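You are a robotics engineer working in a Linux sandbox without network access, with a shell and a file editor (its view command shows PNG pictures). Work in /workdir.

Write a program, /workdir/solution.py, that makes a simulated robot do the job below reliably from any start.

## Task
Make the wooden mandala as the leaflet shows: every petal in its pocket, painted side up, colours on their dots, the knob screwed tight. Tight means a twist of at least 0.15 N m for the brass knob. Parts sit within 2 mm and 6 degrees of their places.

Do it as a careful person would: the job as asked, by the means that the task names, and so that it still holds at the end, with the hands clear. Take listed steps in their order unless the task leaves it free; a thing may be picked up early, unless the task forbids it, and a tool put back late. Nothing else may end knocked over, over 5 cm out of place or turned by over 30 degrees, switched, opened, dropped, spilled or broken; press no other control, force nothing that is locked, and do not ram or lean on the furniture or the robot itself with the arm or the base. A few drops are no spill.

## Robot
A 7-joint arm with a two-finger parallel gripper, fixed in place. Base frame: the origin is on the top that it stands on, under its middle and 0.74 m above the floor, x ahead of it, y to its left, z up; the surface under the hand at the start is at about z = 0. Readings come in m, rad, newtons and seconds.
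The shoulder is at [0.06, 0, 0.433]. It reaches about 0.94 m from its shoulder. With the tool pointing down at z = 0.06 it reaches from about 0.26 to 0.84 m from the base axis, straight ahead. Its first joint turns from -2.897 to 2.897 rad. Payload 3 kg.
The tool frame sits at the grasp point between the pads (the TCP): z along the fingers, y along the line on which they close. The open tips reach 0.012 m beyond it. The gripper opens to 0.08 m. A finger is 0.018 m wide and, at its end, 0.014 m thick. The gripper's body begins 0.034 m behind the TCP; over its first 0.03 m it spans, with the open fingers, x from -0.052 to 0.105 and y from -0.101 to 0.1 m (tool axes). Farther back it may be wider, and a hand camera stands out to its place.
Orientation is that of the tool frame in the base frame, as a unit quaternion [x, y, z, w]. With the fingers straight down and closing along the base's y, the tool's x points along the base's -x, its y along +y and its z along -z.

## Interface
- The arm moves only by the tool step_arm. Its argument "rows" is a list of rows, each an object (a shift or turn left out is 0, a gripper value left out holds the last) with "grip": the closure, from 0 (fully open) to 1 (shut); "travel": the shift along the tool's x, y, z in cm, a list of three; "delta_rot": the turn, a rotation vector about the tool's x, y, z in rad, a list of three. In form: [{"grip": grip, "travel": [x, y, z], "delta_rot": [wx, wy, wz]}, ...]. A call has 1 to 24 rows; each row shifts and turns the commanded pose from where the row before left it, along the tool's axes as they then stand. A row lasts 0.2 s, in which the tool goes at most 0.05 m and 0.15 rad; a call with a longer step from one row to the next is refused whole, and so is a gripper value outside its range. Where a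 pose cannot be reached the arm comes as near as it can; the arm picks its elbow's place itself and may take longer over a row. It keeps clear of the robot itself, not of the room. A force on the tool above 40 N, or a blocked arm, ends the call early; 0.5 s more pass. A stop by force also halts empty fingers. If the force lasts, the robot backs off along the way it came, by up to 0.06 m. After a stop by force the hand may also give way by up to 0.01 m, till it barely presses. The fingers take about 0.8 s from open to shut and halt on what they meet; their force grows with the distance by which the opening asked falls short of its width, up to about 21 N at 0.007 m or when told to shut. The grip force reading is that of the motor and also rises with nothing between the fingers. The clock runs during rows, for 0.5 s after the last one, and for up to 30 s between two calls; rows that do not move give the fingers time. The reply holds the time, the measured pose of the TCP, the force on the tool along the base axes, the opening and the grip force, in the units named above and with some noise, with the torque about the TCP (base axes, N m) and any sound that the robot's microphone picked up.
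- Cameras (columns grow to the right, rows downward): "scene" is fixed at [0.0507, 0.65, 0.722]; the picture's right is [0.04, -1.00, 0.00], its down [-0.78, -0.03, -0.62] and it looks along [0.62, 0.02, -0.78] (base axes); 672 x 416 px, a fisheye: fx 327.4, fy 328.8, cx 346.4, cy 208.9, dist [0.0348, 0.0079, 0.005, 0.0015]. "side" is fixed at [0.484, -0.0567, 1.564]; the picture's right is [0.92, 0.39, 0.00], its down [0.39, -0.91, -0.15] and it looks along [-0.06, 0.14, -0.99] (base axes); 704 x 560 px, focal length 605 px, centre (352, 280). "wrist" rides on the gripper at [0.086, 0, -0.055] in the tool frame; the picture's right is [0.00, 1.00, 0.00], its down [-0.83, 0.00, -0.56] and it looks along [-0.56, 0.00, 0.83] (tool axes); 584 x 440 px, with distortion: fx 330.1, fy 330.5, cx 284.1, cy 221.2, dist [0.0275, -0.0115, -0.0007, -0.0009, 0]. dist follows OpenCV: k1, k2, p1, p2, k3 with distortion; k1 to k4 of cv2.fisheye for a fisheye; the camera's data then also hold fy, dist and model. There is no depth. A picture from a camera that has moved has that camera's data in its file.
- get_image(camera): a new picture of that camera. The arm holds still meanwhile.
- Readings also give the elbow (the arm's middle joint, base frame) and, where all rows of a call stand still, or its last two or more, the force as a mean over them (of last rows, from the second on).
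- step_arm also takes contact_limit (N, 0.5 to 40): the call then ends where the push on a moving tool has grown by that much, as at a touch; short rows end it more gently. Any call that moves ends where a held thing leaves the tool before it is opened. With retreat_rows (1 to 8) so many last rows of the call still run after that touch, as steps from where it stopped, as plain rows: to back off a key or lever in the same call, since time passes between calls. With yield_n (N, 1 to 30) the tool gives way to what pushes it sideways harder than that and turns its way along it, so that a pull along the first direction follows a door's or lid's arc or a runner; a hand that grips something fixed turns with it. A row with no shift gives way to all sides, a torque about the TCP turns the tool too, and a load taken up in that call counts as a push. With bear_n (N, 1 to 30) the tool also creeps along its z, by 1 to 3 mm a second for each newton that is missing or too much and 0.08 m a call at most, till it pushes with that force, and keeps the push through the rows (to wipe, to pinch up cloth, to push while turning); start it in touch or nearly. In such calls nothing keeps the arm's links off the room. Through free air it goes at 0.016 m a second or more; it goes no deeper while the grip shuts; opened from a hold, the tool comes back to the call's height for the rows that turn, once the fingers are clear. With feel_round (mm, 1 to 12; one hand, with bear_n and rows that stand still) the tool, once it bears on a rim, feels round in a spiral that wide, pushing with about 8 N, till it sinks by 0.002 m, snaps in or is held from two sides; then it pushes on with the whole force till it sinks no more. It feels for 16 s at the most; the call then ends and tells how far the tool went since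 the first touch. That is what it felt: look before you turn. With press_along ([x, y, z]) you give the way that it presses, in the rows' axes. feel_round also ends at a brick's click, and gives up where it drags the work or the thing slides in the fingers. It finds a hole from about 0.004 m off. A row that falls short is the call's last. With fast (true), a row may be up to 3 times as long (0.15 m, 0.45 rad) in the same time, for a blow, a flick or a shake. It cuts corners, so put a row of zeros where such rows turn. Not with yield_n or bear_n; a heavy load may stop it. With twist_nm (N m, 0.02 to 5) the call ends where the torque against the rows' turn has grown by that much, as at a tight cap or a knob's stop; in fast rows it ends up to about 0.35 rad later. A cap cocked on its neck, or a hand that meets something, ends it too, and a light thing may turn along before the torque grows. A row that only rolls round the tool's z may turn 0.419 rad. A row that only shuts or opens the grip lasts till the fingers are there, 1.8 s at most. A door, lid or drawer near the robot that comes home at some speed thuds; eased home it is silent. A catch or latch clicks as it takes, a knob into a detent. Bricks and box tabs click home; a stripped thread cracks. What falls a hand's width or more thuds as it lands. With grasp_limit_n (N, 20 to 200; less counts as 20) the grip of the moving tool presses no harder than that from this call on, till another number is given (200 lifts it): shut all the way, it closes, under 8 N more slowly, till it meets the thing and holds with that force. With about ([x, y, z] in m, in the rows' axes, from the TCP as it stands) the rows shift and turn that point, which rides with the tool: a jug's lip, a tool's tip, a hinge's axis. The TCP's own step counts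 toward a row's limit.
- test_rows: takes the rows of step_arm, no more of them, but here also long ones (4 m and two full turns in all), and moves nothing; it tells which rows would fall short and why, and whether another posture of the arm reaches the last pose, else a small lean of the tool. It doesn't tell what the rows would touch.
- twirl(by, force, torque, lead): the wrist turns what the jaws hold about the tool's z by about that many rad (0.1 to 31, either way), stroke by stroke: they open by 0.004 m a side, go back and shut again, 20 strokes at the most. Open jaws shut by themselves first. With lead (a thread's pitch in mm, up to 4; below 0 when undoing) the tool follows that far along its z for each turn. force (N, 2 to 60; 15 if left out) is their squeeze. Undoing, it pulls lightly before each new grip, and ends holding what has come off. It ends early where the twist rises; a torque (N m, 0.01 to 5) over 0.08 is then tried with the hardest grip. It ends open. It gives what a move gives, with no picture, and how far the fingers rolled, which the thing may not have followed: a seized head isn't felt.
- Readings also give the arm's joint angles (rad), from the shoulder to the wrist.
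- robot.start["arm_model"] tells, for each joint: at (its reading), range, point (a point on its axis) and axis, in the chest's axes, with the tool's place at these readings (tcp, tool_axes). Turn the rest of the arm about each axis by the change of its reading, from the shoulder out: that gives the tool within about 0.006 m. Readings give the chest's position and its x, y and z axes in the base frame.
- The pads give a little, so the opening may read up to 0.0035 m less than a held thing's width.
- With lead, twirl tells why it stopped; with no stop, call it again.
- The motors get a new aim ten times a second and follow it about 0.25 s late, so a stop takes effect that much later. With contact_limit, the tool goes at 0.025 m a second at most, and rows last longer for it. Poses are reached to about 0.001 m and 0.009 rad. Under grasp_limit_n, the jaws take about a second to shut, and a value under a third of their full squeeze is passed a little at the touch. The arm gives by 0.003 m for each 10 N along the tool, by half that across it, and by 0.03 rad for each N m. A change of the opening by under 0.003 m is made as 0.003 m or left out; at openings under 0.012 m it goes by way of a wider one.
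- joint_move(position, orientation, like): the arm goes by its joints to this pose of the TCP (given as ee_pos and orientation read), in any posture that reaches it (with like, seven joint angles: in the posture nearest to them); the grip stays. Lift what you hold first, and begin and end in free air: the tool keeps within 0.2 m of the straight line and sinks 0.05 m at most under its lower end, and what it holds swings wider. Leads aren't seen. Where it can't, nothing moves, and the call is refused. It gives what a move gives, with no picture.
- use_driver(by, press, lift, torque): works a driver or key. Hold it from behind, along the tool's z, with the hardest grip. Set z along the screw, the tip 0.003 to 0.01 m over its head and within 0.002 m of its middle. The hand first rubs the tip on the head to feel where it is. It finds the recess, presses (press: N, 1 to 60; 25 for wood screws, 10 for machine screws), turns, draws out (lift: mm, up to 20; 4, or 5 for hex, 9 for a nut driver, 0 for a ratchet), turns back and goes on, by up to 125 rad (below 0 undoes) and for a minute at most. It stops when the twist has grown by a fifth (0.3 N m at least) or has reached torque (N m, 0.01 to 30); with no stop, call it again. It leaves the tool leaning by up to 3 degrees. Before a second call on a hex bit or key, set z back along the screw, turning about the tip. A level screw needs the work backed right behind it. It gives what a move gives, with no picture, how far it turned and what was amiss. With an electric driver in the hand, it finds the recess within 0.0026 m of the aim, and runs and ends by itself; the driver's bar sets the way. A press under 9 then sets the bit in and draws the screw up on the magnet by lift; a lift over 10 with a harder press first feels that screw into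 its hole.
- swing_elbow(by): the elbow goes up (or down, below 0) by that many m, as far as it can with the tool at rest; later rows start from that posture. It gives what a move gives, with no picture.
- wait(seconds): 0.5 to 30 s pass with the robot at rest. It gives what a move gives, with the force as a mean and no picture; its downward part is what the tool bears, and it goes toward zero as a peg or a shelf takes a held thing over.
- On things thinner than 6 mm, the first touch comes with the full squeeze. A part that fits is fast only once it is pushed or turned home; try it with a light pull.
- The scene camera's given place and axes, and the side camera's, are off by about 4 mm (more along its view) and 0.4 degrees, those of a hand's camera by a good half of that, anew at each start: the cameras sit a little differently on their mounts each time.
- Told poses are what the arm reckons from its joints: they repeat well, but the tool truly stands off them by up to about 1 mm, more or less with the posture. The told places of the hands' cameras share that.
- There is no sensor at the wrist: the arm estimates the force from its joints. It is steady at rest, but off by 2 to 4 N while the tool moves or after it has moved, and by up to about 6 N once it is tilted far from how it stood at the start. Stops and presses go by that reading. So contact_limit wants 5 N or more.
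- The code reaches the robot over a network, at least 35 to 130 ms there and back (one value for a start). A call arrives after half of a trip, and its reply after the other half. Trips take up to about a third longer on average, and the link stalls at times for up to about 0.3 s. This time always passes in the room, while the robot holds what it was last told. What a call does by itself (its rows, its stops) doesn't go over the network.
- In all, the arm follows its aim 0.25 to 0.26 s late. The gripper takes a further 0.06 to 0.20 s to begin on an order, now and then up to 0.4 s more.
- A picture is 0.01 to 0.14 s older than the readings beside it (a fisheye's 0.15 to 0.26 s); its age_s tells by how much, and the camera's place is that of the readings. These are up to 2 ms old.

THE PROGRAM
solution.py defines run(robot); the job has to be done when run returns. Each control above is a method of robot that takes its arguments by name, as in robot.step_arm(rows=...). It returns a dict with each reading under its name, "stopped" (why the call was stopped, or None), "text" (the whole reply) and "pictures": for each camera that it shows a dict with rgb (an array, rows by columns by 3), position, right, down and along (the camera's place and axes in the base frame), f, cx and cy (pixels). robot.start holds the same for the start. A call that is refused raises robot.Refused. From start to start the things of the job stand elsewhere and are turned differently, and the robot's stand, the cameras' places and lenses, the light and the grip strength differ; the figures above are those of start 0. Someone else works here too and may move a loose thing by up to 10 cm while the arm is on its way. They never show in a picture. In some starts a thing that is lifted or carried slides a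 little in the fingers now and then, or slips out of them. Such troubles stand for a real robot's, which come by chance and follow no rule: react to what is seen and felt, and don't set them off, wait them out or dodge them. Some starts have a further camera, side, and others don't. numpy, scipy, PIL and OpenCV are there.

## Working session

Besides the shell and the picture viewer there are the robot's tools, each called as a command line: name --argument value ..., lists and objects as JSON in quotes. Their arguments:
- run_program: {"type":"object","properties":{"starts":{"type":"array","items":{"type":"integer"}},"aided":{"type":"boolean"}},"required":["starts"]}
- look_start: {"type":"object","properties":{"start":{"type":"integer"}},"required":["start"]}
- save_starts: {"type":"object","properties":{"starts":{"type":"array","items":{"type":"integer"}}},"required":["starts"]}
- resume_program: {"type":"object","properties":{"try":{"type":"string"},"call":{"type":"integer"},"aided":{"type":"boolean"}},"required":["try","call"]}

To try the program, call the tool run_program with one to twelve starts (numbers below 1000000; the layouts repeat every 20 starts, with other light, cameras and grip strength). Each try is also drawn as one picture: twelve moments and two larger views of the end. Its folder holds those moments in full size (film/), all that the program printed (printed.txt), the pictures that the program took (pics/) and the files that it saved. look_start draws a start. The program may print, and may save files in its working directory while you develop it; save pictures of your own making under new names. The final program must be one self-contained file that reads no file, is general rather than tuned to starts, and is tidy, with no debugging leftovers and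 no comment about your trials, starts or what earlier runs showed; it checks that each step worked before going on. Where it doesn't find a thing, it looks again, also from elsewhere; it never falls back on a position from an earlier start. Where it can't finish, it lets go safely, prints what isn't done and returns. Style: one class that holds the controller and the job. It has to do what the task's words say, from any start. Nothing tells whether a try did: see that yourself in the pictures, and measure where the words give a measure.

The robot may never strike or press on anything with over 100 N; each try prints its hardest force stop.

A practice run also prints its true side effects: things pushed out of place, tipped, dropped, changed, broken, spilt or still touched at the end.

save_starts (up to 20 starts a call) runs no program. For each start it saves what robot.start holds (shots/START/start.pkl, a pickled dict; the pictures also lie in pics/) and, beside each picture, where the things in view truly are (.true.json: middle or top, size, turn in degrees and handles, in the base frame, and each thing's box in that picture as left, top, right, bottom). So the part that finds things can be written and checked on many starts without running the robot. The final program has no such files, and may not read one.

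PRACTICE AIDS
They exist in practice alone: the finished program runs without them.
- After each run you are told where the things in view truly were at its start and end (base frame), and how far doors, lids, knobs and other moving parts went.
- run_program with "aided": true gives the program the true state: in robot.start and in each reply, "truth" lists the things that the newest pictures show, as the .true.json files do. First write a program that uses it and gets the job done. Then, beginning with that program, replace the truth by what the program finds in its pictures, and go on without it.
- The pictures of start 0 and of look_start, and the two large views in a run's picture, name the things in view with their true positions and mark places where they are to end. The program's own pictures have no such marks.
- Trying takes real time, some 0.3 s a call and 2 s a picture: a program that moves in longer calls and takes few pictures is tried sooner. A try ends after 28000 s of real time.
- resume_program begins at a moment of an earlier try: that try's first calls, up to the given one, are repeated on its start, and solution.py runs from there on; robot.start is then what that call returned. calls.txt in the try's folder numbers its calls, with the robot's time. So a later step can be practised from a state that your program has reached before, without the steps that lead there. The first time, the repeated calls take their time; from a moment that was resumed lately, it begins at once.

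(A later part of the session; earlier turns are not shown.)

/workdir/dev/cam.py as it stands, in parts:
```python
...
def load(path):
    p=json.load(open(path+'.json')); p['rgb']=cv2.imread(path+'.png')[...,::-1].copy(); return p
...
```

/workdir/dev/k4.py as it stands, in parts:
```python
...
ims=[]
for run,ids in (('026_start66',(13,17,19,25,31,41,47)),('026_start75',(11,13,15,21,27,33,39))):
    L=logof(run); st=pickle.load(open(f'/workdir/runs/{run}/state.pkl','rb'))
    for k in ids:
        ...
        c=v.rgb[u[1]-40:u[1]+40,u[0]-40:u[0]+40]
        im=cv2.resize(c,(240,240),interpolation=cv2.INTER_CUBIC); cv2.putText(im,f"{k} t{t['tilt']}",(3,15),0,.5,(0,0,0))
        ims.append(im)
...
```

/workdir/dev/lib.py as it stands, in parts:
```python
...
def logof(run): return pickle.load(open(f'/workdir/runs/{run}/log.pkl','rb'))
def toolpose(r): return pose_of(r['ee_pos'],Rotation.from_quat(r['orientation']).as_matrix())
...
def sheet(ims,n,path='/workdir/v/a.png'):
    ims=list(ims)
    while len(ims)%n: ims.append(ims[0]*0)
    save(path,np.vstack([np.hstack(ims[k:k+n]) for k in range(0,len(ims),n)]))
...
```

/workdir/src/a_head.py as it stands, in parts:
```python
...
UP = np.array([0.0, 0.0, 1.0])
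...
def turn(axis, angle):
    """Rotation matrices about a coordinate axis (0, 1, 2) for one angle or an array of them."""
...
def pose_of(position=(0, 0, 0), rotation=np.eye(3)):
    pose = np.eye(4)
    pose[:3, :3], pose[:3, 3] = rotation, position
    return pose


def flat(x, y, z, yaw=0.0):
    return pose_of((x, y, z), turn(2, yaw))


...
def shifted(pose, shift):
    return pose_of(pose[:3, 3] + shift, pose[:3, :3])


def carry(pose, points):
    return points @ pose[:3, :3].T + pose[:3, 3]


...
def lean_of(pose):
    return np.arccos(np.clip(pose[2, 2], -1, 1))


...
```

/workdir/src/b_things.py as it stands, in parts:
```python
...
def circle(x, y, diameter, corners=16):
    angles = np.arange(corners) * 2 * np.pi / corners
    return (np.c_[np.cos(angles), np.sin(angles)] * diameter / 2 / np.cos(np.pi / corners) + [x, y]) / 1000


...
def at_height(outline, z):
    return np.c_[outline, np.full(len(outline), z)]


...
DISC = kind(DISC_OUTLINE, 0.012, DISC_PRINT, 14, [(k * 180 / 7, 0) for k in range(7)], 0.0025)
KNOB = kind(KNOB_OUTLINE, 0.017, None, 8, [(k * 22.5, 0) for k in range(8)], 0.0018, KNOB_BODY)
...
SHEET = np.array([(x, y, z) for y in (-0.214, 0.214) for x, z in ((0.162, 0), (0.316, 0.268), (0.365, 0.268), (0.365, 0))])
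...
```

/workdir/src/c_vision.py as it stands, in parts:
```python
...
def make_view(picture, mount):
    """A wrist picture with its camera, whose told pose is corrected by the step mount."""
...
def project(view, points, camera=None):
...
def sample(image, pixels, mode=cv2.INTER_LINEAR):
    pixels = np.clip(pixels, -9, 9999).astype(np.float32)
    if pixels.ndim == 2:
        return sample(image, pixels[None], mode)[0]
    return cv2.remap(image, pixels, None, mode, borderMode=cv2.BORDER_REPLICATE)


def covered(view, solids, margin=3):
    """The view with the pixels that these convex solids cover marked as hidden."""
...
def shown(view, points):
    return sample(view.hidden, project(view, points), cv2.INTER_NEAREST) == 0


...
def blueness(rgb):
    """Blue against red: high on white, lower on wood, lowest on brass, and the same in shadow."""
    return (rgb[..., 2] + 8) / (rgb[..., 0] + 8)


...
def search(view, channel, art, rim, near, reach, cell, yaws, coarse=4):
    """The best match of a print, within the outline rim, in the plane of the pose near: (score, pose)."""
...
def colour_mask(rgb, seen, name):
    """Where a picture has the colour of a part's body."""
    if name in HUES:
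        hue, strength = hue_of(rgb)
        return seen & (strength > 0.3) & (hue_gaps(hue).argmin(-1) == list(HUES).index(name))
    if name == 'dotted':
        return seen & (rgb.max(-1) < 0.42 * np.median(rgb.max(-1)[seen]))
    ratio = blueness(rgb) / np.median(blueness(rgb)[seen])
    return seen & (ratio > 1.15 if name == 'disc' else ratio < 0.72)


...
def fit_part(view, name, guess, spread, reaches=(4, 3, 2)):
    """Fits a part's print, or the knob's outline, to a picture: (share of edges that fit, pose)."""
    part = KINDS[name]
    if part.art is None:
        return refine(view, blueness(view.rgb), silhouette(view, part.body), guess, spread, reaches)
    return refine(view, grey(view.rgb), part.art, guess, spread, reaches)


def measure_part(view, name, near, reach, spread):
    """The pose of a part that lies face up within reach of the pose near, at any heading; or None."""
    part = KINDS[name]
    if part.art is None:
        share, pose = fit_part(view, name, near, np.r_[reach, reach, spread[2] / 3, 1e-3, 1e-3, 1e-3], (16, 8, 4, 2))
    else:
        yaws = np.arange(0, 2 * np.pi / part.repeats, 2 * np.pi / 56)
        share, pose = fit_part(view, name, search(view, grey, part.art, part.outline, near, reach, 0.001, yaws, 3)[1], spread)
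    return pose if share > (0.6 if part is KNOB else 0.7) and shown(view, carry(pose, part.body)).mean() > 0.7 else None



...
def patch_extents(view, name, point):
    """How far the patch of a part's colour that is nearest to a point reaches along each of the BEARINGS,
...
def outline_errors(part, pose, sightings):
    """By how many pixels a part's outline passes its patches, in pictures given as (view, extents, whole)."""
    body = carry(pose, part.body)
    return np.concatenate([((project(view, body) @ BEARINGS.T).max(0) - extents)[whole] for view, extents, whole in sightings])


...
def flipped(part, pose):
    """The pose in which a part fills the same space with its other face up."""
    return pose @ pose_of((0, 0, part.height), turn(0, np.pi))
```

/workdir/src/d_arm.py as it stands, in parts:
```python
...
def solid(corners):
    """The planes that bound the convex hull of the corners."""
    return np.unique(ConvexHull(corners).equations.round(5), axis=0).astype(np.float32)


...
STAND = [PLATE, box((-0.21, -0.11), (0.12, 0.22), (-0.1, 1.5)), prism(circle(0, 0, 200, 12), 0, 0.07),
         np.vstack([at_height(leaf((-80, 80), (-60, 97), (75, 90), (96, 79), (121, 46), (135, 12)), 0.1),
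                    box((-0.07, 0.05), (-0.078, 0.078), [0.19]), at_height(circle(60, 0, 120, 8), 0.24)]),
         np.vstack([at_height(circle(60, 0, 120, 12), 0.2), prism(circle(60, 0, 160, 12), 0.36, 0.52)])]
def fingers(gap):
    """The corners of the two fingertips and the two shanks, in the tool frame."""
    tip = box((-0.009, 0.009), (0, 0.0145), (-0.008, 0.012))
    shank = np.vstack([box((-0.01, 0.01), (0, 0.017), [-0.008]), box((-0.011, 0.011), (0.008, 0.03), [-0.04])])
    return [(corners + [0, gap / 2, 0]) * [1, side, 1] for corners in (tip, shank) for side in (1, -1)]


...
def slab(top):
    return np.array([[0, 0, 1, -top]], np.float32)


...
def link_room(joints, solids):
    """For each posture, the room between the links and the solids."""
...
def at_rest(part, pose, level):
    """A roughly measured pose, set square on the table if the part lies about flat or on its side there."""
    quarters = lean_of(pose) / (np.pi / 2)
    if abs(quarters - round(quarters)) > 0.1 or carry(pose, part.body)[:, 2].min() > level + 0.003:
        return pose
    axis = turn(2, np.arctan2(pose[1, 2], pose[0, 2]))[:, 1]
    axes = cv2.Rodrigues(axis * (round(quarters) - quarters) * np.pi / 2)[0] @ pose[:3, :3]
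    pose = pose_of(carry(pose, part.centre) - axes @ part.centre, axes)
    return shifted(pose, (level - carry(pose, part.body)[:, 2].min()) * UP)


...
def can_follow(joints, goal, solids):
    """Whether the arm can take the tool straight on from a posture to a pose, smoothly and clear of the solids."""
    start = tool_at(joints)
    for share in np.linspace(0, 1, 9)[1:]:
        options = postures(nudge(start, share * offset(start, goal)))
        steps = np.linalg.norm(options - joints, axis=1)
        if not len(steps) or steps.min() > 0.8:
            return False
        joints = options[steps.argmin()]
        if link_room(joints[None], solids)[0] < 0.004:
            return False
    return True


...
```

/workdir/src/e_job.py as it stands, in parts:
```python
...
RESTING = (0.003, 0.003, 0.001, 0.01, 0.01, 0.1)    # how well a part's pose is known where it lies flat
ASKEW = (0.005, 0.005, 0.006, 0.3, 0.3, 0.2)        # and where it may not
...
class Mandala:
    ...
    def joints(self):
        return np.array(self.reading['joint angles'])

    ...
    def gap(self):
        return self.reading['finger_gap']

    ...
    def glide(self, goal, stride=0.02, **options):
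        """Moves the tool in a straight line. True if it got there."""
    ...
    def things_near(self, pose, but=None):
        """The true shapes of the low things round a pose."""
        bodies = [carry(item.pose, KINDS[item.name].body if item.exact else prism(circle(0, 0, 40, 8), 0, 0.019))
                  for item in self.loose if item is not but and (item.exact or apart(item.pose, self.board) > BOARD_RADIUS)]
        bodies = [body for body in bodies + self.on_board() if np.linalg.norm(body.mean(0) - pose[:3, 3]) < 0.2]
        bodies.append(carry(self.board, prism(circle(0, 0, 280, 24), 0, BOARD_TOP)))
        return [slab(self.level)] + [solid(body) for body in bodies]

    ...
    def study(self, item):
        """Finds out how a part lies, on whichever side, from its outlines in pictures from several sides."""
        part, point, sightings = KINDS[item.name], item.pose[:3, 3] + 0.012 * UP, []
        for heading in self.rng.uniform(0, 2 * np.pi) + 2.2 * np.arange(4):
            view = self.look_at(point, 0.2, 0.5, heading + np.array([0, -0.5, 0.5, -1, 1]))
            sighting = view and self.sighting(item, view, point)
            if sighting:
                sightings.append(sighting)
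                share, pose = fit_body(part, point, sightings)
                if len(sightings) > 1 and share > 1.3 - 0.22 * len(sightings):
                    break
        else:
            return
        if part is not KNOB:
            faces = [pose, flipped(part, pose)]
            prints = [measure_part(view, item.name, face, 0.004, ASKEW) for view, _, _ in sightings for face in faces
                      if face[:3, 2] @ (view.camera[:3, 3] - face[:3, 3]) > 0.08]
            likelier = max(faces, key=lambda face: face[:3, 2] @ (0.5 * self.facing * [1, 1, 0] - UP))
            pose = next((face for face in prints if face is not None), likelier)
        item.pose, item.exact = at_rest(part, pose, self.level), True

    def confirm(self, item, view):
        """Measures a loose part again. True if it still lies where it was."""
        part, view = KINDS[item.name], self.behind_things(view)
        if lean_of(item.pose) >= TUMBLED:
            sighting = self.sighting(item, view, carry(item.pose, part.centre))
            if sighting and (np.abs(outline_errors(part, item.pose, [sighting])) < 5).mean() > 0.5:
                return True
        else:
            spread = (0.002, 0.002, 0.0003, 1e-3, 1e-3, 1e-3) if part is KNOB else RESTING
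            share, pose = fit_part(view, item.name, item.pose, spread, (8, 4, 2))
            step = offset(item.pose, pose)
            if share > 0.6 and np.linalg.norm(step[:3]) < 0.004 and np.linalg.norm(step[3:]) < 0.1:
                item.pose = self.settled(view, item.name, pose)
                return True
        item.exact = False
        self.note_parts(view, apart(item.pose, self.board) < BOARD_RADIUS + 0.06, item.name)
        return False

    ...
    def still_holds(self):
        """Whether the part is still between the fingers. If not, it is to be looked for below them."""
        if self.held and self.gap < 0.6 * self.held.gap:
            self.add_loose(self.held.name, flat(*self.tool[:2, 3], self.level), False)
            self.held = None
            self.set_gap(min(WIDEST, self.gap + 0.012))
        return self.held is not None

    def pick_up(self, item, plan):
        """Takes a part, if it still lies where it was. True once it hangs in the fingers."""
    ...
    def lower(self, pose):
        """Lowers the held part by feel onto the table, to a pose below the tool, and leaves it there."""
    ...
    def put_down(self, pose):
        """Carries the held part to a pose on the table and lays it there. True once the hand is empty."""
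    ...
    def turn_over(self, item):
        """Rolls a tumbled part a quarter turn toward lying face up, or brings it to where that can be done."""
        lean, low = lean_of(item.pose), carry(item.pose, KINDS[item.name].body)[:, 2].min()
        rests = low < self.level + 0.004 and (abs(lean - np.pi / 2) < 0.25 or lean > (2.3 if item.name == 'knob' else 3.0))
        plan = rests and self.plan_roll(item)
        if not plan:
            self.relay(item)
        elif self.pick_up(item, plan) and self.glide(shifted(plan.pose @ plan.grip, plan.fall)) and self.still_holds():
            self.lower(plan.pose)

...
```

View /workdir/v/a.png

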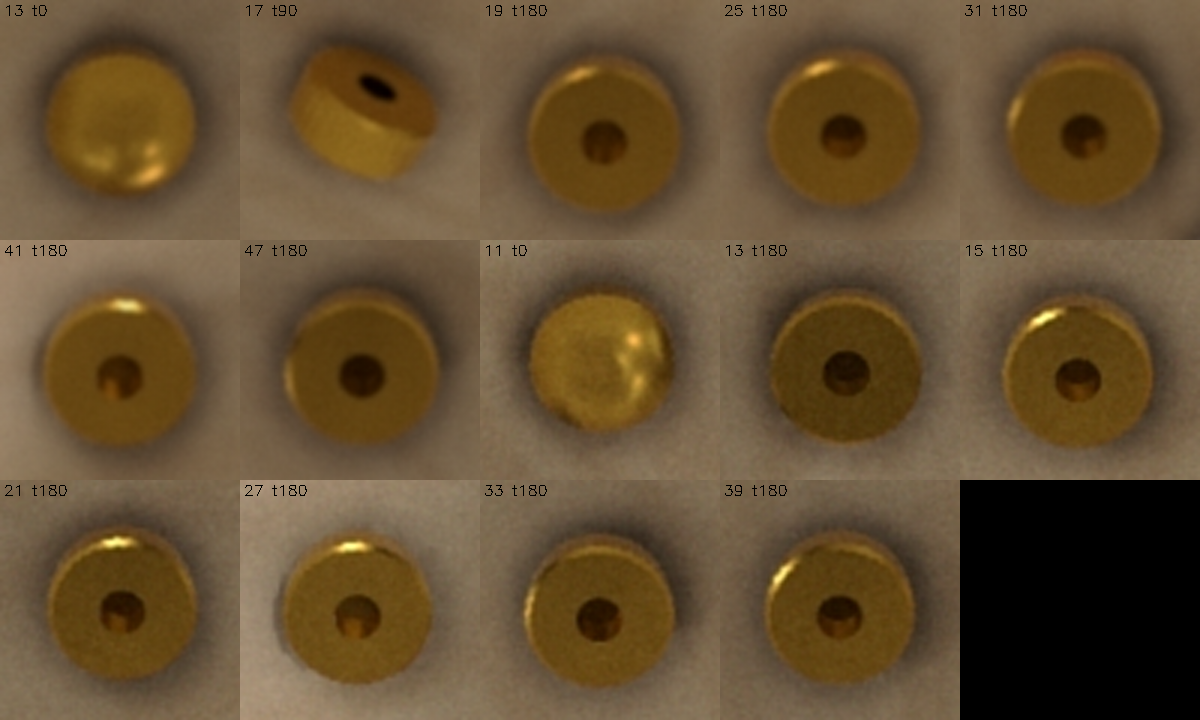

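```bash
cd /workdir; grep -n "STATE.*disc\|> study\|< study\|body \|call [0-9]* step_arm\|> relay\|> turn_over\|confirm" runs/026_start75/trace.txt | awk -F: '$1>560' | cut -c1-210 | sed 's/  */ /g' | head -70; cat > dev/k5.py <<'E'
from lib import *
ims=[]
run='026_start75'
L=logof(run); st=pickle.load(open(f'/workdir/runs/{run}/state.pkl','rb'))
for k in map(int,sys.argv[1:]):
    v=make_view(L[k][2],st['mount']); t=L[k][3]; t=t['things'] if isinstance(t,dict) else t
    t=[x for x in t if 'disc' in x['name']]
    if not t: continue
    t=t[0]
    u=np.clip(project(v,np.array(t['centre'])).astype(int),80,[504,360])
    c=v.rgb[u[1]-80:u[1]+80,u[0]-80:u[0]+80]
    rgb=cv2.GaussianBlur(v.rgb,(0,0),.8); r=blueness(rgb); r=r/np.median(r); r=r[u[1]-80:u[1]+80,u[0]-80:u[0]+80]
    im=np.hstack([c*1.3,np.stack([(r-0.9)*600,(r-0.9)*600,(r>1.15)*255],-1)]).astype(np.float32); cv2.putText(im,f"{k} t{t['tilt']}",(3,15),0,.5,(0,0,0))
    ims.append(im)
sheet(ims,4)
E
cd dev; python k5.py 86 87 88 89 90 91 92 97 98 99 100 101 102 103 104 105 106 107 108 109
```

```text
563: body 1 0.96 [ 91.1 -384. -3.5] <99.6 -388.2 -4.6 y-115.8 l83.8>
567: body 2 0.92 [ 92.4 -378.1 7.3] <101.1 -382.0 6.9 y-114.4 l87.8>
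568: < study = None {name=dotted pose=<101.1 -382.1 10.9 y-114.3 l90.0> exact=True misses=1} cpu 0.6
571:> turn_over {name=dotted pose=<83.8 -374.2 10.9 y-114.3 l90.0> exact=True misses=0} @711.7
588: > study {name=dotted pose=<94.9 -377.6 -0.2 y0.0 l0.0> exact=False misses=1} @738.9
592: body 1 1.00 [ 92.5 -382.5 7. ] <92.2 -382.0 -2.4 y-115.4 l3.5>
596: body 2 1.00 [ 92.6 -382.7 6.7] <92.3 -382.2 -2.8 y-115.2 l3.4>
599: < study = None {name=dotted pose=<92.6 -382.7 18.8 y-115.1 l180.0> exact=True misses=1} cpu 0.9
602:> turn_over {name=dotted pose=<92.6 -382.7 18.8 y-115.1 l180.0> exact=True misses=0} @743.9
607: - confirm {name=dotted pose=<92.6 -382.7 18.8 y-115.1 l180.0> exact=True misses=0} view = True cpu 0.0
620: > study {name=dotted pose=<97.4 -385.1 -0.2 y0.0 l0.0> exact=False misses=1} @775.6
624: body 1 0.79 [ 96.2 -384.2 8. ] <104.5 -388.7 8.7 y-117.8 l94.2>
628: body 2 0.94 [ 97.3 -386. 10.5] <106.0 -389.9 10.6 y-113.8 l90.6>
631: < study = None {name=dotted pose=<88.5 -381.9 10.8 y-115.2 l90.0> exact=True misses=1} cpu 0.9
634:> turn_over {name=dotted pose=<88.5 -381.9 10.8 y-115.2 l90.0> exact=True misses=0} @783.3
639: - confirm {name=dotted pose=<88.5 -381.9 10.8 y-115.2 l90.0> exact=True misses=0} view = True cpu 0.0
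668:STATE down disc [ 518. -225.6 5.8] y17 l0 ([0.519, -0.225, 0.006], 94.0, 0) pic 79
669:> turn_over {name=disc pose=<518.0 -225.6 11.8 y16.8 l180.0> exact=True misses=0} @816.3
671: > relay {name=disc pose=<518.0 -225.6 11.8 y16.8 l180.0> exact=True misses=0} @816.3
696:STATE down disc [ 7.5 509.7 5.8] y-2 l0 ([0.008, 0.51, 0.006], -131.0, 0) pic 81
697:> turn_over {name=disc pose=<7.5 509.7 11.8 y-2.2 l180.0> exact=True misses=0} @859.6
714: > study {name=disc pose=<-16.7 505.0 -0.2 y0.0 l0.0> exact=False misses=1} @893.6
718: body 1 1.00 [ -1.3 506.5 25.5] <4.3 504.4 25.4 y-110.1 l89.1>
722: body 2 0.69 [ -1.5 508.2 27.4] <4.1 506.1 27.3 y-109.7 l89.8>
726: body 3 0.39 [ -8.6 511.4 28.6] <-13.9 513.1 30.8 y73.3 l111.6>
730: body 4 0.69 [ -1.4 508.5 27.4] <4.3 506.4 27.4 y-110.2 l89.9>
733: < study = None {name=disc pose=<-7.1 510.6 28.9 y-110.3 l90.0> exact=True misses=1} cpu 1.3
735:STATE down disc [ -1.5 508.5 28.9] y-110 l90 ([-0.001, 0.509, 0.028], -110.0, 90) pic 87
736:> turn_over {name=disc pose=<4.2 506.4 28.9 y-110.3 l90.0> exact=True misses=0} @908.1
753: > study {name=disc pose=<-4.2 510.0 -0.2 y0.0 l0.0> exact=False misses=1} @938.1
757: body 1 1.00 [ -4.9 508.5 2.8] <0.6 510.4 4.2 y-71.6 l102.7>
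761: body 2 0.71 [ -4.6 508.7 9.2] <-3.4 508.2 3.4 y-0.1 l12.4>
765: body 3 0.75 [ -4.3 509.2 9.2] <-3.4 508.4 3.3 y-1.3 l11.5>
769: < study = None {name=disc pose=<-5.2 509.9 15.1 y-1.3 l168.5> exact=True misses=1} cpu 0.9
771:STATE down disc [ -4.3 509.2 9.2] y-1 l169 ([-0.003, 0.509, 0.006], -95.0, 180) pic 92
772:> turn_over {name=disc pose=<-5.2 509.9 15.1 y-1.3 l168.5> exact=True misses=0} @947.0
773: > relay {name=disc pose=<-5.2 509.9 15.1 y-1.3 l168.5> exact=True misses=0} @947.0
777: - confirm {name=disc pose=<-5.2 509.9 15.1 y-1.3 l168.5> exact=True misses=0} view = True cpu 0.0
778: call 555 step_arm [-0.0044, 0.5098, 0.0129] F [-0.1, 0.0, 1.2] [0.09, 0.25, 0.23] gap 0.0707 0.0 stopped in row 1: the force on the tool passed its limit at 40 N (the ['stops so far: 1, the harde
779: call 557 step_arm [-0.005, 0.5091, 0.0122] F [-0.8, -0.3, 2.2] [0.19, 0.3, 0.07] gap 0.0623 0.4 stopped in row 1: the force on the tool passed its limit at 40 N (the ['mean force: [0.21, -0.2, 6.78
792: > study {name=disc pose=<-4.2 507.5 -0.2 y0.0 l0.0> exact=False misses=1} @965.6
796: body 1 0.96 [ -4.5 508.9 5.6] <-4.5 508.8 -0.4 y0.5 l0.8>
800: body 2 0.96 [ -4.7 508.9 6. ] <-4.8 508.8 0.0 y2.5 l1.2>
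803: < study = None {name=disc pose=<-4.7 508.9 11.8 y2.5 l180.0> exact=True misses=1} cpu 0.6
805:STATE up disc [ -4.7 508.9 5.8] y2 l180 ([-0.005, 0.509, 0.006], -95.0, 180) pic 96
806:> turn_over {name=disc pose=<-4.7 508.9 11.8 y2.5 l180.0> exact=True misses=0} @971.1
811: - confirm {name=disc pose=<-4.7 508.9 11.8 y2.5 l180.0> exact=True misses=0} view = True cpu 0.0
824: > study {name=disc pose=<-26.7 505.0 -0.2 y0.0 l0.0> exact=False misses=1} @1001.1
828: body 1 0.67 [-24.5 512.1 22.1] <-18.9 511.2 20.1 y-100.7 l70.6>
832: body 2 0.60 [-24.5 511.6 22.7] <-19.0 510.7 20.5 y-97.4 l68.0>
836: body 3 0.40 [-20.8 509.8 29.1] <-15.3 509.1 26.9 y-99.1 l68.2>
840: body 4 0.43 [-21.7 509.6 28.7] <-27.1 510.4 31.2 y79.8 l114.9>
842: < study = None {name=disc pose=<-16.3 508.8 26.1 y79.8 l65.1> exact=True misses=1} cpu 1.2
844:STATE up disc [-21.7 509.6 28.7] y80 l65 ([-0.014, 0.508, 0.028], -104.0, 90) pic 102
845:> turn_over {name=disc pose=<-16.3 508.8 26.1 y79.8 l65.1> exact=True misses=0} @1012.9
846: > relay {name=disc pose=<-16.3 508.8 26.1 y79.8 l65.1> exact=True misses=0} @1012.9
853: - confirm {name=disc pose=<-6.7 540.0 -0.2 y0.0 l0.0> exact=False misses=0} view = False cpu 0.6
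873: > study {name=disc pose=<-4.2 510.0 -0.2 y0.0 l0.0> exact=False misses=1} @1024.7
877: body 1 0.62 [-31. 511.2 19.2] <-25.7 509.6 17.1 y-109.7 l69.6>
881: body 2 0.71 [-13.6 507.9 27.5] <-7.8 506.4 27.5 y-104.5 l89.5>
885: body 3 0.78 [-13.7 508.3 27.6] <-19.5 509.7 27.6 y75.8 l90.6>
887: < study = None {name=disc pose=<-7.9 506.8 29.0 y75.8 l90.0> exact=True misses=1} cpu 0.8
889:STATE up disc [-13.7 508.3 29. ] y76 l90 ([-0.014, 0.508, 0.028], -104.0, 90) pic 108
890:> turn_over {name=disc pose=<-7.9 506.8 29.0 y75.8 l90.0> exact=True misses=0} @1035.1
900: - confirm {name=disc pose=<-7.9 506.8 29.0 y75.8 l90.0> exact=False misses=0} view = False cpu 1.0
920: > study {name=disc pose=<-24.3 472.5 -0.2 y0.0 l0.0> exact=False misses=1} @1051.4
924: body 1 0.62 [-41.8 464.4 19.1] <-36.3 462.7 17.4 y-108.2 l72.8>
928: body 2 0.75 [-24.9 462.4 28.6] <-30.8 463.9 28.6 y75.8 l90.2>
932: body 3 0.42 [-33.4 465.8 31.4] <-38.6 467.3 34.1 y76.1 l116.9>
936: body 4 0.39 [-33.3 465.5 30.6] <-38.4 467.5 33.0 y70.8 l113.5>
```

View /workdir/v/a.png

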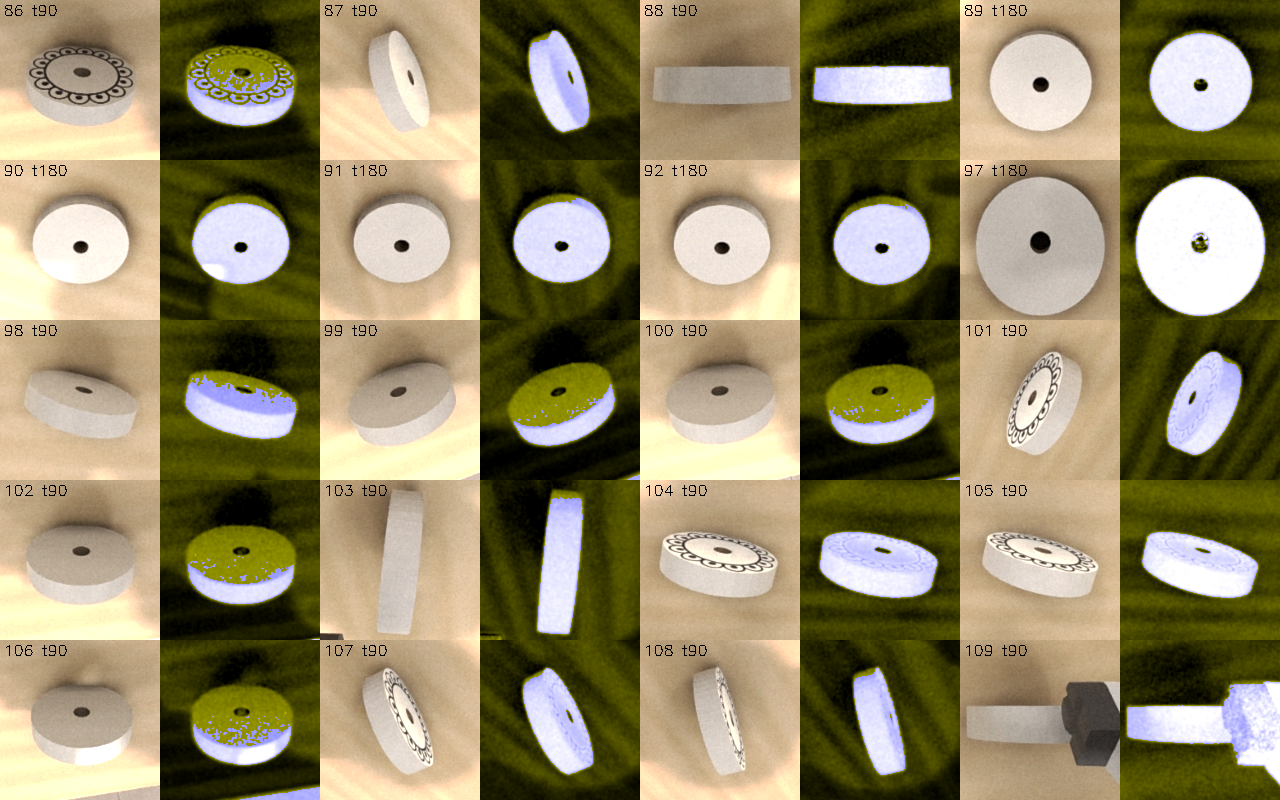

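```bash
cd /workdir; sed -n 772,783p runs/026_start75/trace.txt | cut -c1-600; sed -n 551,560p runs/026_start75/calls.txt; cat > dev/k6.py <<'E'
from lib import *
import lib
res={}
for run in sorted(glob.glob('/workdir/runs/0[12]*_start*/state.pkl')):
    run=run.split('/')[-2]
    if int(run[:3]) not in (18,25,26): continue
    try: L=logof(run); st=pickle.load(open(f'/workdir/runs/{run}/state.pkl','rb'))
    except Exception as e: continue
    for k,(n,r,p,t) in enumerate(L):
        t=t['things'] if isinstance(t,dict) else t
        t=[x for x in t or [] if 'disc' in x['name']]
        if not t: continue
        t=t[0]; c=np.array(t['centre'])
        v=make_view(p,st['mount'])
        if np.linalg.norm(c-v.camera[:3,3])>0.26 or c[2]>0.03 or t['tilt'] not in (0,90,180): continue
        v=covered(v,[carry(toolpose(r),f) for f in fingers(r['finger_gap'])]+STAND+[carry(st['table'],SHEET)],4)
        if t['tilt']==90:
            poses=[pose_of(c,turn(2,a)@turn(0,np.pi/2))@flat(0,0,-.006) for a in np.radians(t['yaw'])+np.array([0,np.pi/2])]
        else: poses=[flat(*c[:2],0)]
        if not shown(v,carry(poses[0],DISC.body)).all(): continue
        for th in (1.05,1.07,1.09,1.11,1.15):
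            lib.colour_mask=lambda rgb,seen,name: seen&(blueness(rgb)/np.median(blueness(rgb)[seen])>th)
            e=patch_extents(v,'disc',c)
            s=max((np.abs(outline_errors(DISC,p,[(v,*e)]))<3).mean() for p in poses) if e and e[1].any() else 0
            res.setdefault((run,t['tilt']),{}).setdefault(th,[]).append(s)
for k,v in res.items(): print(k,len(v[1.05]),' '.join(f'{np.mean(s):.2f}/{np.min(s):.2f}' for s in v.values()))
E
cd dev; python k6.py
```

```text
> turn_over {name=disc pose=<-5.2 509.9 15.1 y-1.3 l168.5> exact=True misses=0} @947.0
  > relay {name=disc pose=<-5.2 509.9 15.1 y-1.3 l168.5> exact=True misses=0} @947.0
    > pick_up {name=disc pose=<-5.2 509.9 15.1 y-1.3 l168.5> exact=True misses=0} {cost=1.497 grip=<0.4 0.4 3.2 y38.1 l11.5> width=0.05811 opening=0.07111 pose=<88.2 469.9 19.3 y-1.3 l168.5> rise=[0.    0.    0.052] fall=[0.    0.    0.052]} @947.0
      - travel [ 1.686  0.675  0.007  2.249 -0.021  0.218 -0.731] = True  cpu 0.0
        pic 93 call 552
      - confirm {name=disc pose=<-5.2 509.9 15.1 y-1.3 l168.5> exact=True misses=0} view = True  cpu 0.0
          call 555 step_arm [-0.0044, 0.5098, 0.0129] F [-0.1, 0.0, 1.2] [0.09, 0.25, 0.23] gap 0.0707 0.0 stopped in row 1: the force on the tool passed its limit at 40 N (the  ['stops so far: 1, the hardest at 40 N', 'stopped in row 1: the force on the tool passed its limit at 40 N (the readings are from after the stop); the commanded pose is now the measured one']
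        call 557 step_arm [-0.005, 0.5091, 0.0122] F [-0.8, -0.3, 2.2] [0.19, 0.3, 0.07] gap 0.0623 0.4 stopped in row 1: the force on the tool passed its limit at 40 N (the  ['mean force: [0.21, -0.2, 6.78]', 'stops so far: 2, the hardest at 40 N', 'stopped in row 1: the force on the tool passed its limit at 40 N (the readings are from after the stop); the commanded pose is now the measured one']
        shut 0.0623 0.4
    < pick_up = False  cpu 0.1
  < relay = None  cpu 3.2
< turn_over = None  cpu 3.2
551 958.0 s step_arm
552 959.1 s step_arm
553 960.0 s step_arm
554 960.9 s step_arm
555 961.8 s step_arm
556 963.0 s step_arm
557 964.1 s step_arm
558 965.6 s joint_move
559 965.7 s get_image
560 969.7 s joint_move
('018_start40', 0) 2 0.33/0.25 0.54/0.38 0.50/0.38 0.54/0.42 0.54/0.50
('018_start41', 0) 2 0.98/0.96 0.98/0.96 0.98/0.96 0.94/0.88 0.90/0.79
('018_start42', 0) 2 1.00/1.00 1.00/1.00 1.00/1.00 1.00/1.00 0.92/0.92
('018_start43', 0) 4 0.93/0.73 0.96/0.86 0.91/0.67 0.88/0.61 0.85/0.57
('018_start44', 0) 2 0.96/0.96 1.00/1.00 1.00/1.00 1.00/1.00 0.96/0.92
('018_start46', 0) 2 1.00/1.00 1.00/1.00 1.00/1.00 1.00/1.00 0.98/0.96
('018_start47', 0) 2 1.00/1.00 1.00/1.00 1.00/1.00 1.00/1.00 1.00/1.00
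('018_start48', 0) 2 0.94/0.88 0.94/0.88 0.94/0.88 0.96/0.92 0.94/0.88
('018_start49', 0) 2 1.00/1.00 1.00/1.00 1.00/1.00 1.00/1.00 1.00/1.00
('018_start50', 0) 3 0.97/0.92 0.99/0.96 0.99/0.96 0.99/0.96 0.96/0.88
('018_start52', 0) 4 0.93/0.71 0.92/0.67 0.92/0.67 0.92/0.67 0.92/0.67
('025_start60', 0) 4 0.83/0.58 0.85/0.62 0.89/0.62 0.90/0.67 0.89/0.67
('025_start60', 90) 4 0.64/0.04 0.80/0.29 0.96/0.83 0.98/0.92 0.92/0.79
('025_start60', 180) 3 0.76/0.64 0.81/0.62 0.90/0.83 0.90/0.83 0.81/0.71
('026_start66', 0) 24 0.95/0.71 0.97/0.67 0.97/0.67 0.95/0.46 0.91/0.46
('026_start66', 90) 8 0.85/0.42 0.93/0.55 0.94/0.58 0.92/0.60 0.83/0.50
('026_start66', 180) 4 0.80/0.54 0.94/0.75 0.93/0.71 0.92/0.71 0.90/0.62
('026_start75', 0) 7 0.63/0.08 0.78/0.33 0.81/0.50 0.84/0.54 0.88/0.67
('026_start75', 90) 26 0.96/0.75 1.00/0.96 0.97/0.83 0.89/0.62 0.76/0.50
('026_start75', 180) 9 0.89/0.54 0.97/0.83 0.95/0.83 0.90/0.71 0.85/0.62
```

```bash
cd /workdir; cat > dev/k7.py <<'E'
from lib import *
res={}
def ratio(view,pose):
    middle, ring = (sample(view.rgb[..., 1].copy(), project(view, carry(pose, at_height(np.vstack([circle(0, 0, size) for size in sizes]), KNOB.height)))) for sizes in ((3, 6, 9), (15, 18)))
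    return (np.quantile(middle, 0.15)+5) / (np.quantile(ring, 0.25)+5)
for run in sorted(glob.glob('/workdir/runs/0[12]*_start*/state.pkl')):
    run=run.split('/')[-2]
    if int(run[:3]) not in (16,17,18,25,26): continue
    try: L=logof(run); st=pickle.load(open(f'/workdir/runs/{run}/state.pkl','rb'))
    except Exception as e: continue
    for k,(n,r,p,t) in enumerate(L):
        t=t['things'] if isinstance(t,dict) else t
        t=[x for x in t or [] if 'knob' in x['name']]
        if not t: continue
        t=t[0]; c=np.array(t['centre'])
        v=make_view(p,st['mount'])
        if np.linalg.norm(c-v.camera[:3,3])>0.3 or c[2]>0.012 or t['tilt'] not in (0,180): continue
        v=covered(v,[carry(toolpose(r),f) for f in fingers(r['finger_gap'])]+STAND+[carry(st['table'],SHEET)],4)
        p=measure_part(v,'knob',flat(*c[:2],0),0.02,RESTING)
        if p is None: continue
        res.setdefault((run,t['tilt']),[]).append(ratio(v,p))
for k,v in res.items(): print(k,np.round(sorted(v),2))
E
cd dev; python k7.py
```

```text
('016_start5', 0) [0.98 0.98]
('017_start5', 0) [0.97 1.02]
('018_start40', 0) [1.01 1.05]
('018_start41', 0) [0.88 0.99 1.02 1.03]
('018_start42', 0) [0.95 0.98 0.99 1.01 1.18]
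('018_start43', 0) [1.03 1.09 1.13 1.15 1.21 1.24]
('018_start44', 0) [0.99 1.   1.01 1.04 1.04 1.07 1.08 1.1 ]
('018_start46', 0) [0.91 0.94 0.94 0.99 1.01 1.01 1.05]
('018_start47', 0) [0.89 0.95 0.98 1.07 1.17]
('018_start48', 0) [0.99 1.03 1.09 1.09 1.14 1.16]
('018_start49', 0) [0.97 1.01 1.01 1.06]
('018_start50', 0) [0.97 1.01 1.02 1.05 1.06 1.06 1.09]
('018_start52', 0) [0.9  0.96 0.98 1.01 1.01]
('018_start53', 0) [1.6  1.61]
('025_start60', 0) [1.08]
('026_start66', 0) [0.92 1.06]
('026_start66', 180) [0.33 0.4  0.41 0.46 0.48 0.5 ]
('026_start75', 0) [0.76 0.89]
('026_start75', 180) [0.15 0.2  0.2  0.21 0.23 0.23 0.25 0.34 0.36 0.36 0.38 0.39 0.39 0.4  0.41 0.41 0.42 0.44 0.44 0.51 0.54 0.79]
```

```bash
cd /workdir; python - <<'E'
import re
def sub(f,a,b,n=1):
    s=open(f).read(); assert s.count(a)==n,(f,a,s.count(a)); open(f,'w').write(s.replace(a,b))
V,A,J,H='src/c_vision.py','src/d_arm.py','src/e_job.py','src/a_head.py'
sub(V,"ratio > 1.15 if","ratio > 1.09 if")
sub(V,'''def measure_part(view, name, near, reach, spread):''','''def shows_bore(view, pose):
    """Whether the dark threaded hole shows where the knob's top would be in this pose."""
    middle, ring = (sample(view.rgb, project(view, carry(pose, at_height(np.vstack([circle(0, 0, size) for size in sizes]),
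                                                                         KNOB.height))))[:, 1] + 5
                    for sizes in ((3, 6, 9), (15, 18)))
    return np.quantile(middle, 0.15) < 0.65 * np.quantile(ring, 0.25)


def measure_part(view, name, near, reach, spread):''')
sub(V,'''    if part.art is None:
        share, pose = fit_part(view, name, near, np.r_[reach, reach, spread[2] / 3, 1e-3, 1e-3, 1e-3], (16, 8, 4, 2))
    else:
        yaws = np.arange(0, 2 * np.pi / part.repeats, 2 * np.pi / 56)
        share, pose = fit_part(view, name, search(view, grey, part.art, part.outline, near, reach, 0.001, yaws, 3)[1], spread)
    return pose if share > (0.6 if part is KNOB else 0.7) and shown(view, carry(pose, part.body)).mean() > 0.7 else None


''','''    if part is KNOB:
        share, pose = fit_part(view, name, near, np.r_[reach, reach, spread[2] / 3, 1e-3, 1e-3, 1e-3], (16, 8, 4, 2))
        fits = share > 0.6 and not shows_bore(view, pose)
    else:
        yaws = np.arange(0, 2 * np.pi / part.repeats, 2 * np.pi / 56)
        share, pose = fit_part(view, name, search(view, grey, part.art, part.outline, near, reach, 0.001, yaws, 3)[1], spread)
        fits = share > 0.7
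    return pose if fits and shown(view, carry(pose, part.body)).mean() > 0.7 else None

''')
sub(V,'''    if part.art is None:
        return refine''','''    if part is KNOB:
        return refine''')
sub(J,'''        if part is not KNOB:
            faces = [pose, flipped(part, pose)]
            prints = [measure_part(view, item.name, face, 0.004, ASKEW) for view, _, _ in sightings for face in faces
                      if face[:3, 2] @ (view.camera[:3, 3] - face[:3, 3]) > 0.08]
            likelier = max(faces, key=lambda face: face[:3, 2] @ (0.5 * self.facing * [1, 1, 0] - UP))
            pose = next((face for face in prints if face is not None), likelier)
''','''        faces = [pose, flipped(part, pose)]
        tops = [(view, face) for view, _, _ in sightings for face in faces if face[:3, 2] @ (view.camera[:3, 3] - face[:3, 3]) > 0.08]
        if part is KNOB:
            pose = max(faces, key=lambda face: sum(1 - 3 * shows_bore(view, top) for view, top in tops if top is face))
        else:
            prints = (measure_part(view, item.name, face, 0.004, ASKEW) for view, face in tops)
            likelier = max(faces, key=lambda face: face[:3, 2] @ (0.5 * self.facing * [1, 1, 0] - UP))
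            pose = next((face for face in prints if face is not None), likelier)
''')
sub(J,'''            if share > 0.6 and np.linalg.norm(step[:3]) < 0.004 and np.linalg.norm(step[3:]) < 0.1:
''','''            if (share > 0.6 and np.linalg.norm(step[:3]) < 0.004 and np.linalg.norm(step[3:]) < 0.1
                    and not (part is KNOB and shows_bore(view, pose))):
''')
sub(A,'''    """A roughly measured pose, set square on the table if the part lies about flat or on its side there."""
    quarters = lean_of(pose) / (np.pi / 2)
    if abs(quarters - round(quarters)) > 0.1 or carry(pose, part.body)[:, 2].min() > level + 0.003:
        return pose
    axis = turn(2, np.arctan2(pose[1, 2], pose[0, 2]))[:, 1]
    axes = cv2.Rodrigues(axis * (round(quarters) - quarters) * np.pi / 2)[0] @ pose[:3, :3]
    pose = pose_of(carry(pose, part.centre) - axes @ part.centre, axes)
    return''','''    """A roughly measured pose, set on the table if the part is that low, and square if it is nearly so."""
    if carry(pose, part.body)[:, 2].min() > level + 0.003:
        return pose
    quarters = lean_of(pose) / (np.pi / 2)
    if abs(quarters - round(quarters)) < 0.13:
        axis = turn(2, np.arctan2(pose[1, 2], pose[0, 2]))[:, 1]
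        axes = cv2.Rodrigues(axis * (round(quarters) - quarters) * np.pi / 2)[0] @ pose[:3, :3]
        pose = pose_of(carry(pose, part.centre) - axes @ part.centre, axes)
    return''')
sub(J,"return [slab(self.level)] + [solid(body) for body in bodies]","return [slab(self.level + 0.001)] + [solid(body) for body in bodies]")
sub(A,"if not len(steps) or steps.min() > 0.8:","if not len(steps) or steps.min() > 0.5:")
sub(A,"if link_room(joints[None], solids)[0] < 0.004:","if link_room(joints[None], solids)[0] < 0.018:")
sub(J,'''        elif self.pick_up(item, plan) and self.glide(shifted(plan.pose @ plan.grip, plan.fall)) and self.still_holds():
            self.lower(plan.pose)''','''        elif self.pick_up(item, plan) and self.glide(shifted(plan.pose @ plan.grip, plan.fall)) and self.still_holds():
            self.put_down(plan.pose)''')
E
cat dev/p3.py; cat dev/p1.py
```

```text
from p1 import *
# offline check of turning over: each part in turn is tumbled where it lies
def tumble(name,pose,angle):
    part=KINDS[name]; p=pose@pose_of(part.centre)@pose_of((0,0,0),turn(0,angle))@pose_of(-part.centre)
    return shifted(p,-carry(p,part.body)[:,2].min()*UP)
for n in map(int,sys.argv[1:]):
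  for k in (0,3,7,9,14,15):
    r,j=setup(n); item=j.loose[k]; item.pose=tumble(item.name,item.pose,np.pi); t0=time.time(); s=f'{n} {item.name}: '
    for step in range(5):
        if lean_of(item.pose)<TUMBLED: break
        plan=j.plan_roll(item)
        if plan is None:
            res=[]; j.pick_up=lambda item,plan:res.append(plan); j.relay(item)
            if not res: s+='IMPOSSIBLE'; break
            s+='RELAY '+go(j,r,item,res[0])+f' to {res[0].pose[:2,3]} > '; item=j.add_loose(item.name,shifted(res[0].pose,-.002*UP),True); continue
        r.make(plan.start,.08); j.reading=r.make(plan.end,.08)
        s+=f'roll {np.degrees(lean_of(item.pose)):.0f}>{np.degrees(lean_of(plan.pose)):.0f} drop {carry(plan.pose,KINDS[item.name].body)[:,2].min()*1e3:.0f} dq {np.linalg.norm(plan.end-plan.start):.1f} c {plan.cost:.1f}; '
        l=lean_of(plan.pose); want=round(l/(np.pi/2))*np.pi/2; ax=np.cross(UP,plan.pose[:3,2]); ax/=np.linalg.norm(ax)
        p=pose_of(plan.pose[:3,3],Rotation.from_rotvec(ax*(want-l)).as_matrix()@plan.pose[:3,:3]); item.pose=shifted(p,-carry(p,KINDS[item.name].body)[:,2].min()*UP)
    print(s,f'{time.time()-t0:.0f}s',flush=True)
from lib import *
# offline planning check on all layouts, with true poses and a fake arm
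LAY=pickle.load(open('layouts.pkl','rb')); NAME=lambda t:t['name'].split()[0 if 'petal' in t['name'] else 1]
class Fake:
    Refused=KeyError
    def __init__(s): s.start=s.make(np.array([0,0,0,2.2,0,.9,0.]),.08); s.moves=0
    def make(s,q,gap):
        T=tool_at(q); s.q=q; s.gap=gap; return {'ee_pos':T[:3,3],'orientation':Rotation.from_matrix(T[:3,:3]).as_quat(),'joint angles':q,'finger_gap':gap,'stopped':None}
    def joint_move(s,position,orientation,like): s.moves+=1; s.top=max(getattr(s,'top',0),position[2]); return s.make(np.array(like),s.gap)
    def step_arm(s,rows,**k): return s.make(s.q,.08*(1-rows[0]['grip']) if 'grip' in rows[0] else s.gap)
def setup(n):
    r=Fake(); j=Mandala(r); B,L=LAY[n]; j.board=flat(*B[:2,3],0,yaw_of(L)-np.pi/7); j.table=pose=L
    fences = [((1, 0, 0), TABLE_BACK), ((0, 1, 0), TABLE_SIDE), ((0, -1, 0), TABLE_SIDE)]
    j.walls = j.walls + [solid(carry(pose, SHEET))] + [np.array([np.r_[-pose[:3, :3] @ way, pose[:3, :3] @ way @ pose[:3, 3] + far]], np.float32) for way, far in fences]
    places=[(c,2*k+1,OUTER_SEAT,POCKET_FLOOR) for k,c in enumerate('red pink purple blue green yellow orange'.split())]+[('dotted',2*k,INNER_SEAT,POCKET_FLOOR) for k in range(7)]+[('disc',0,0,HUB_TOP),('knob',0,0,.048)]
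    j.seats=[SimpleNamespace(name=name, pose=flat(0, 0, 0, k * np.pi / POCKETS) @ flat(radius, 0, z), filled=False) for name,k,radius,z in places]
    for t in truth(n): j.add_loose(NAME(t),flat(*t['centre'][:2],0,np.radians(t['yaw'])),True)
    return r,j
def go(j,r,item,plan):
    j.set_gap(plan.opening); r.moves=0; ok1=j.travel(plan.start); m1=r.moves; r.moves=0; r.top=0
    j.held=SimpleNamespace(name=item.name,pose=np.linalg.inv(plan.grip),gap=plan.width); j.set_gap(plan.width); j.loose=[o for o in j.loose if o is not item]
    ok2=j.travel(plan.end); j.held=None
    return f'{np.pi-lean_of(plan.grip):.2f}'+('' if ok1 else ' NOWAY1')+('' if ok2 else ' NOWAY2')+(f' h{r.top:.2f}' if r.top>.14 else '')
if __name__=='__main__':
  for n in map(int,sys.argv[1:]):
    r,j=setup(n); out=[]; t0=time.time()
    for step in LEAFLET_STEPS:
        for name in step:
            item=min([i for i in j.loose if i.name==name],key=lambda i:apart(i.pose,j.tool))
            plan=j.next_step(item); s=name[:3]+' '
            if plan is None:
                res=[]; j.pick_up=lambda item,plan:res.append(plan); j.relay(item)
                if not res: out.append(s+f'IMPOSSIBLE{item.pose[:2,3]}'); j.loose=[o for o in j.loose if o is not item]; continue
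                s+='RELAY '+go(j,r,item,res[0])+' > '; item=j.add_loose(name,res[0].pose,True); plan=j.next_step(item)
            s+=go(j,r,item,plan); plan.seat.filled=True
            if s[4:]!='0.00': out.append(s)
    print(n,f'{time.time()-t0:.0f}s',' | '.join(out),flush=True)
```

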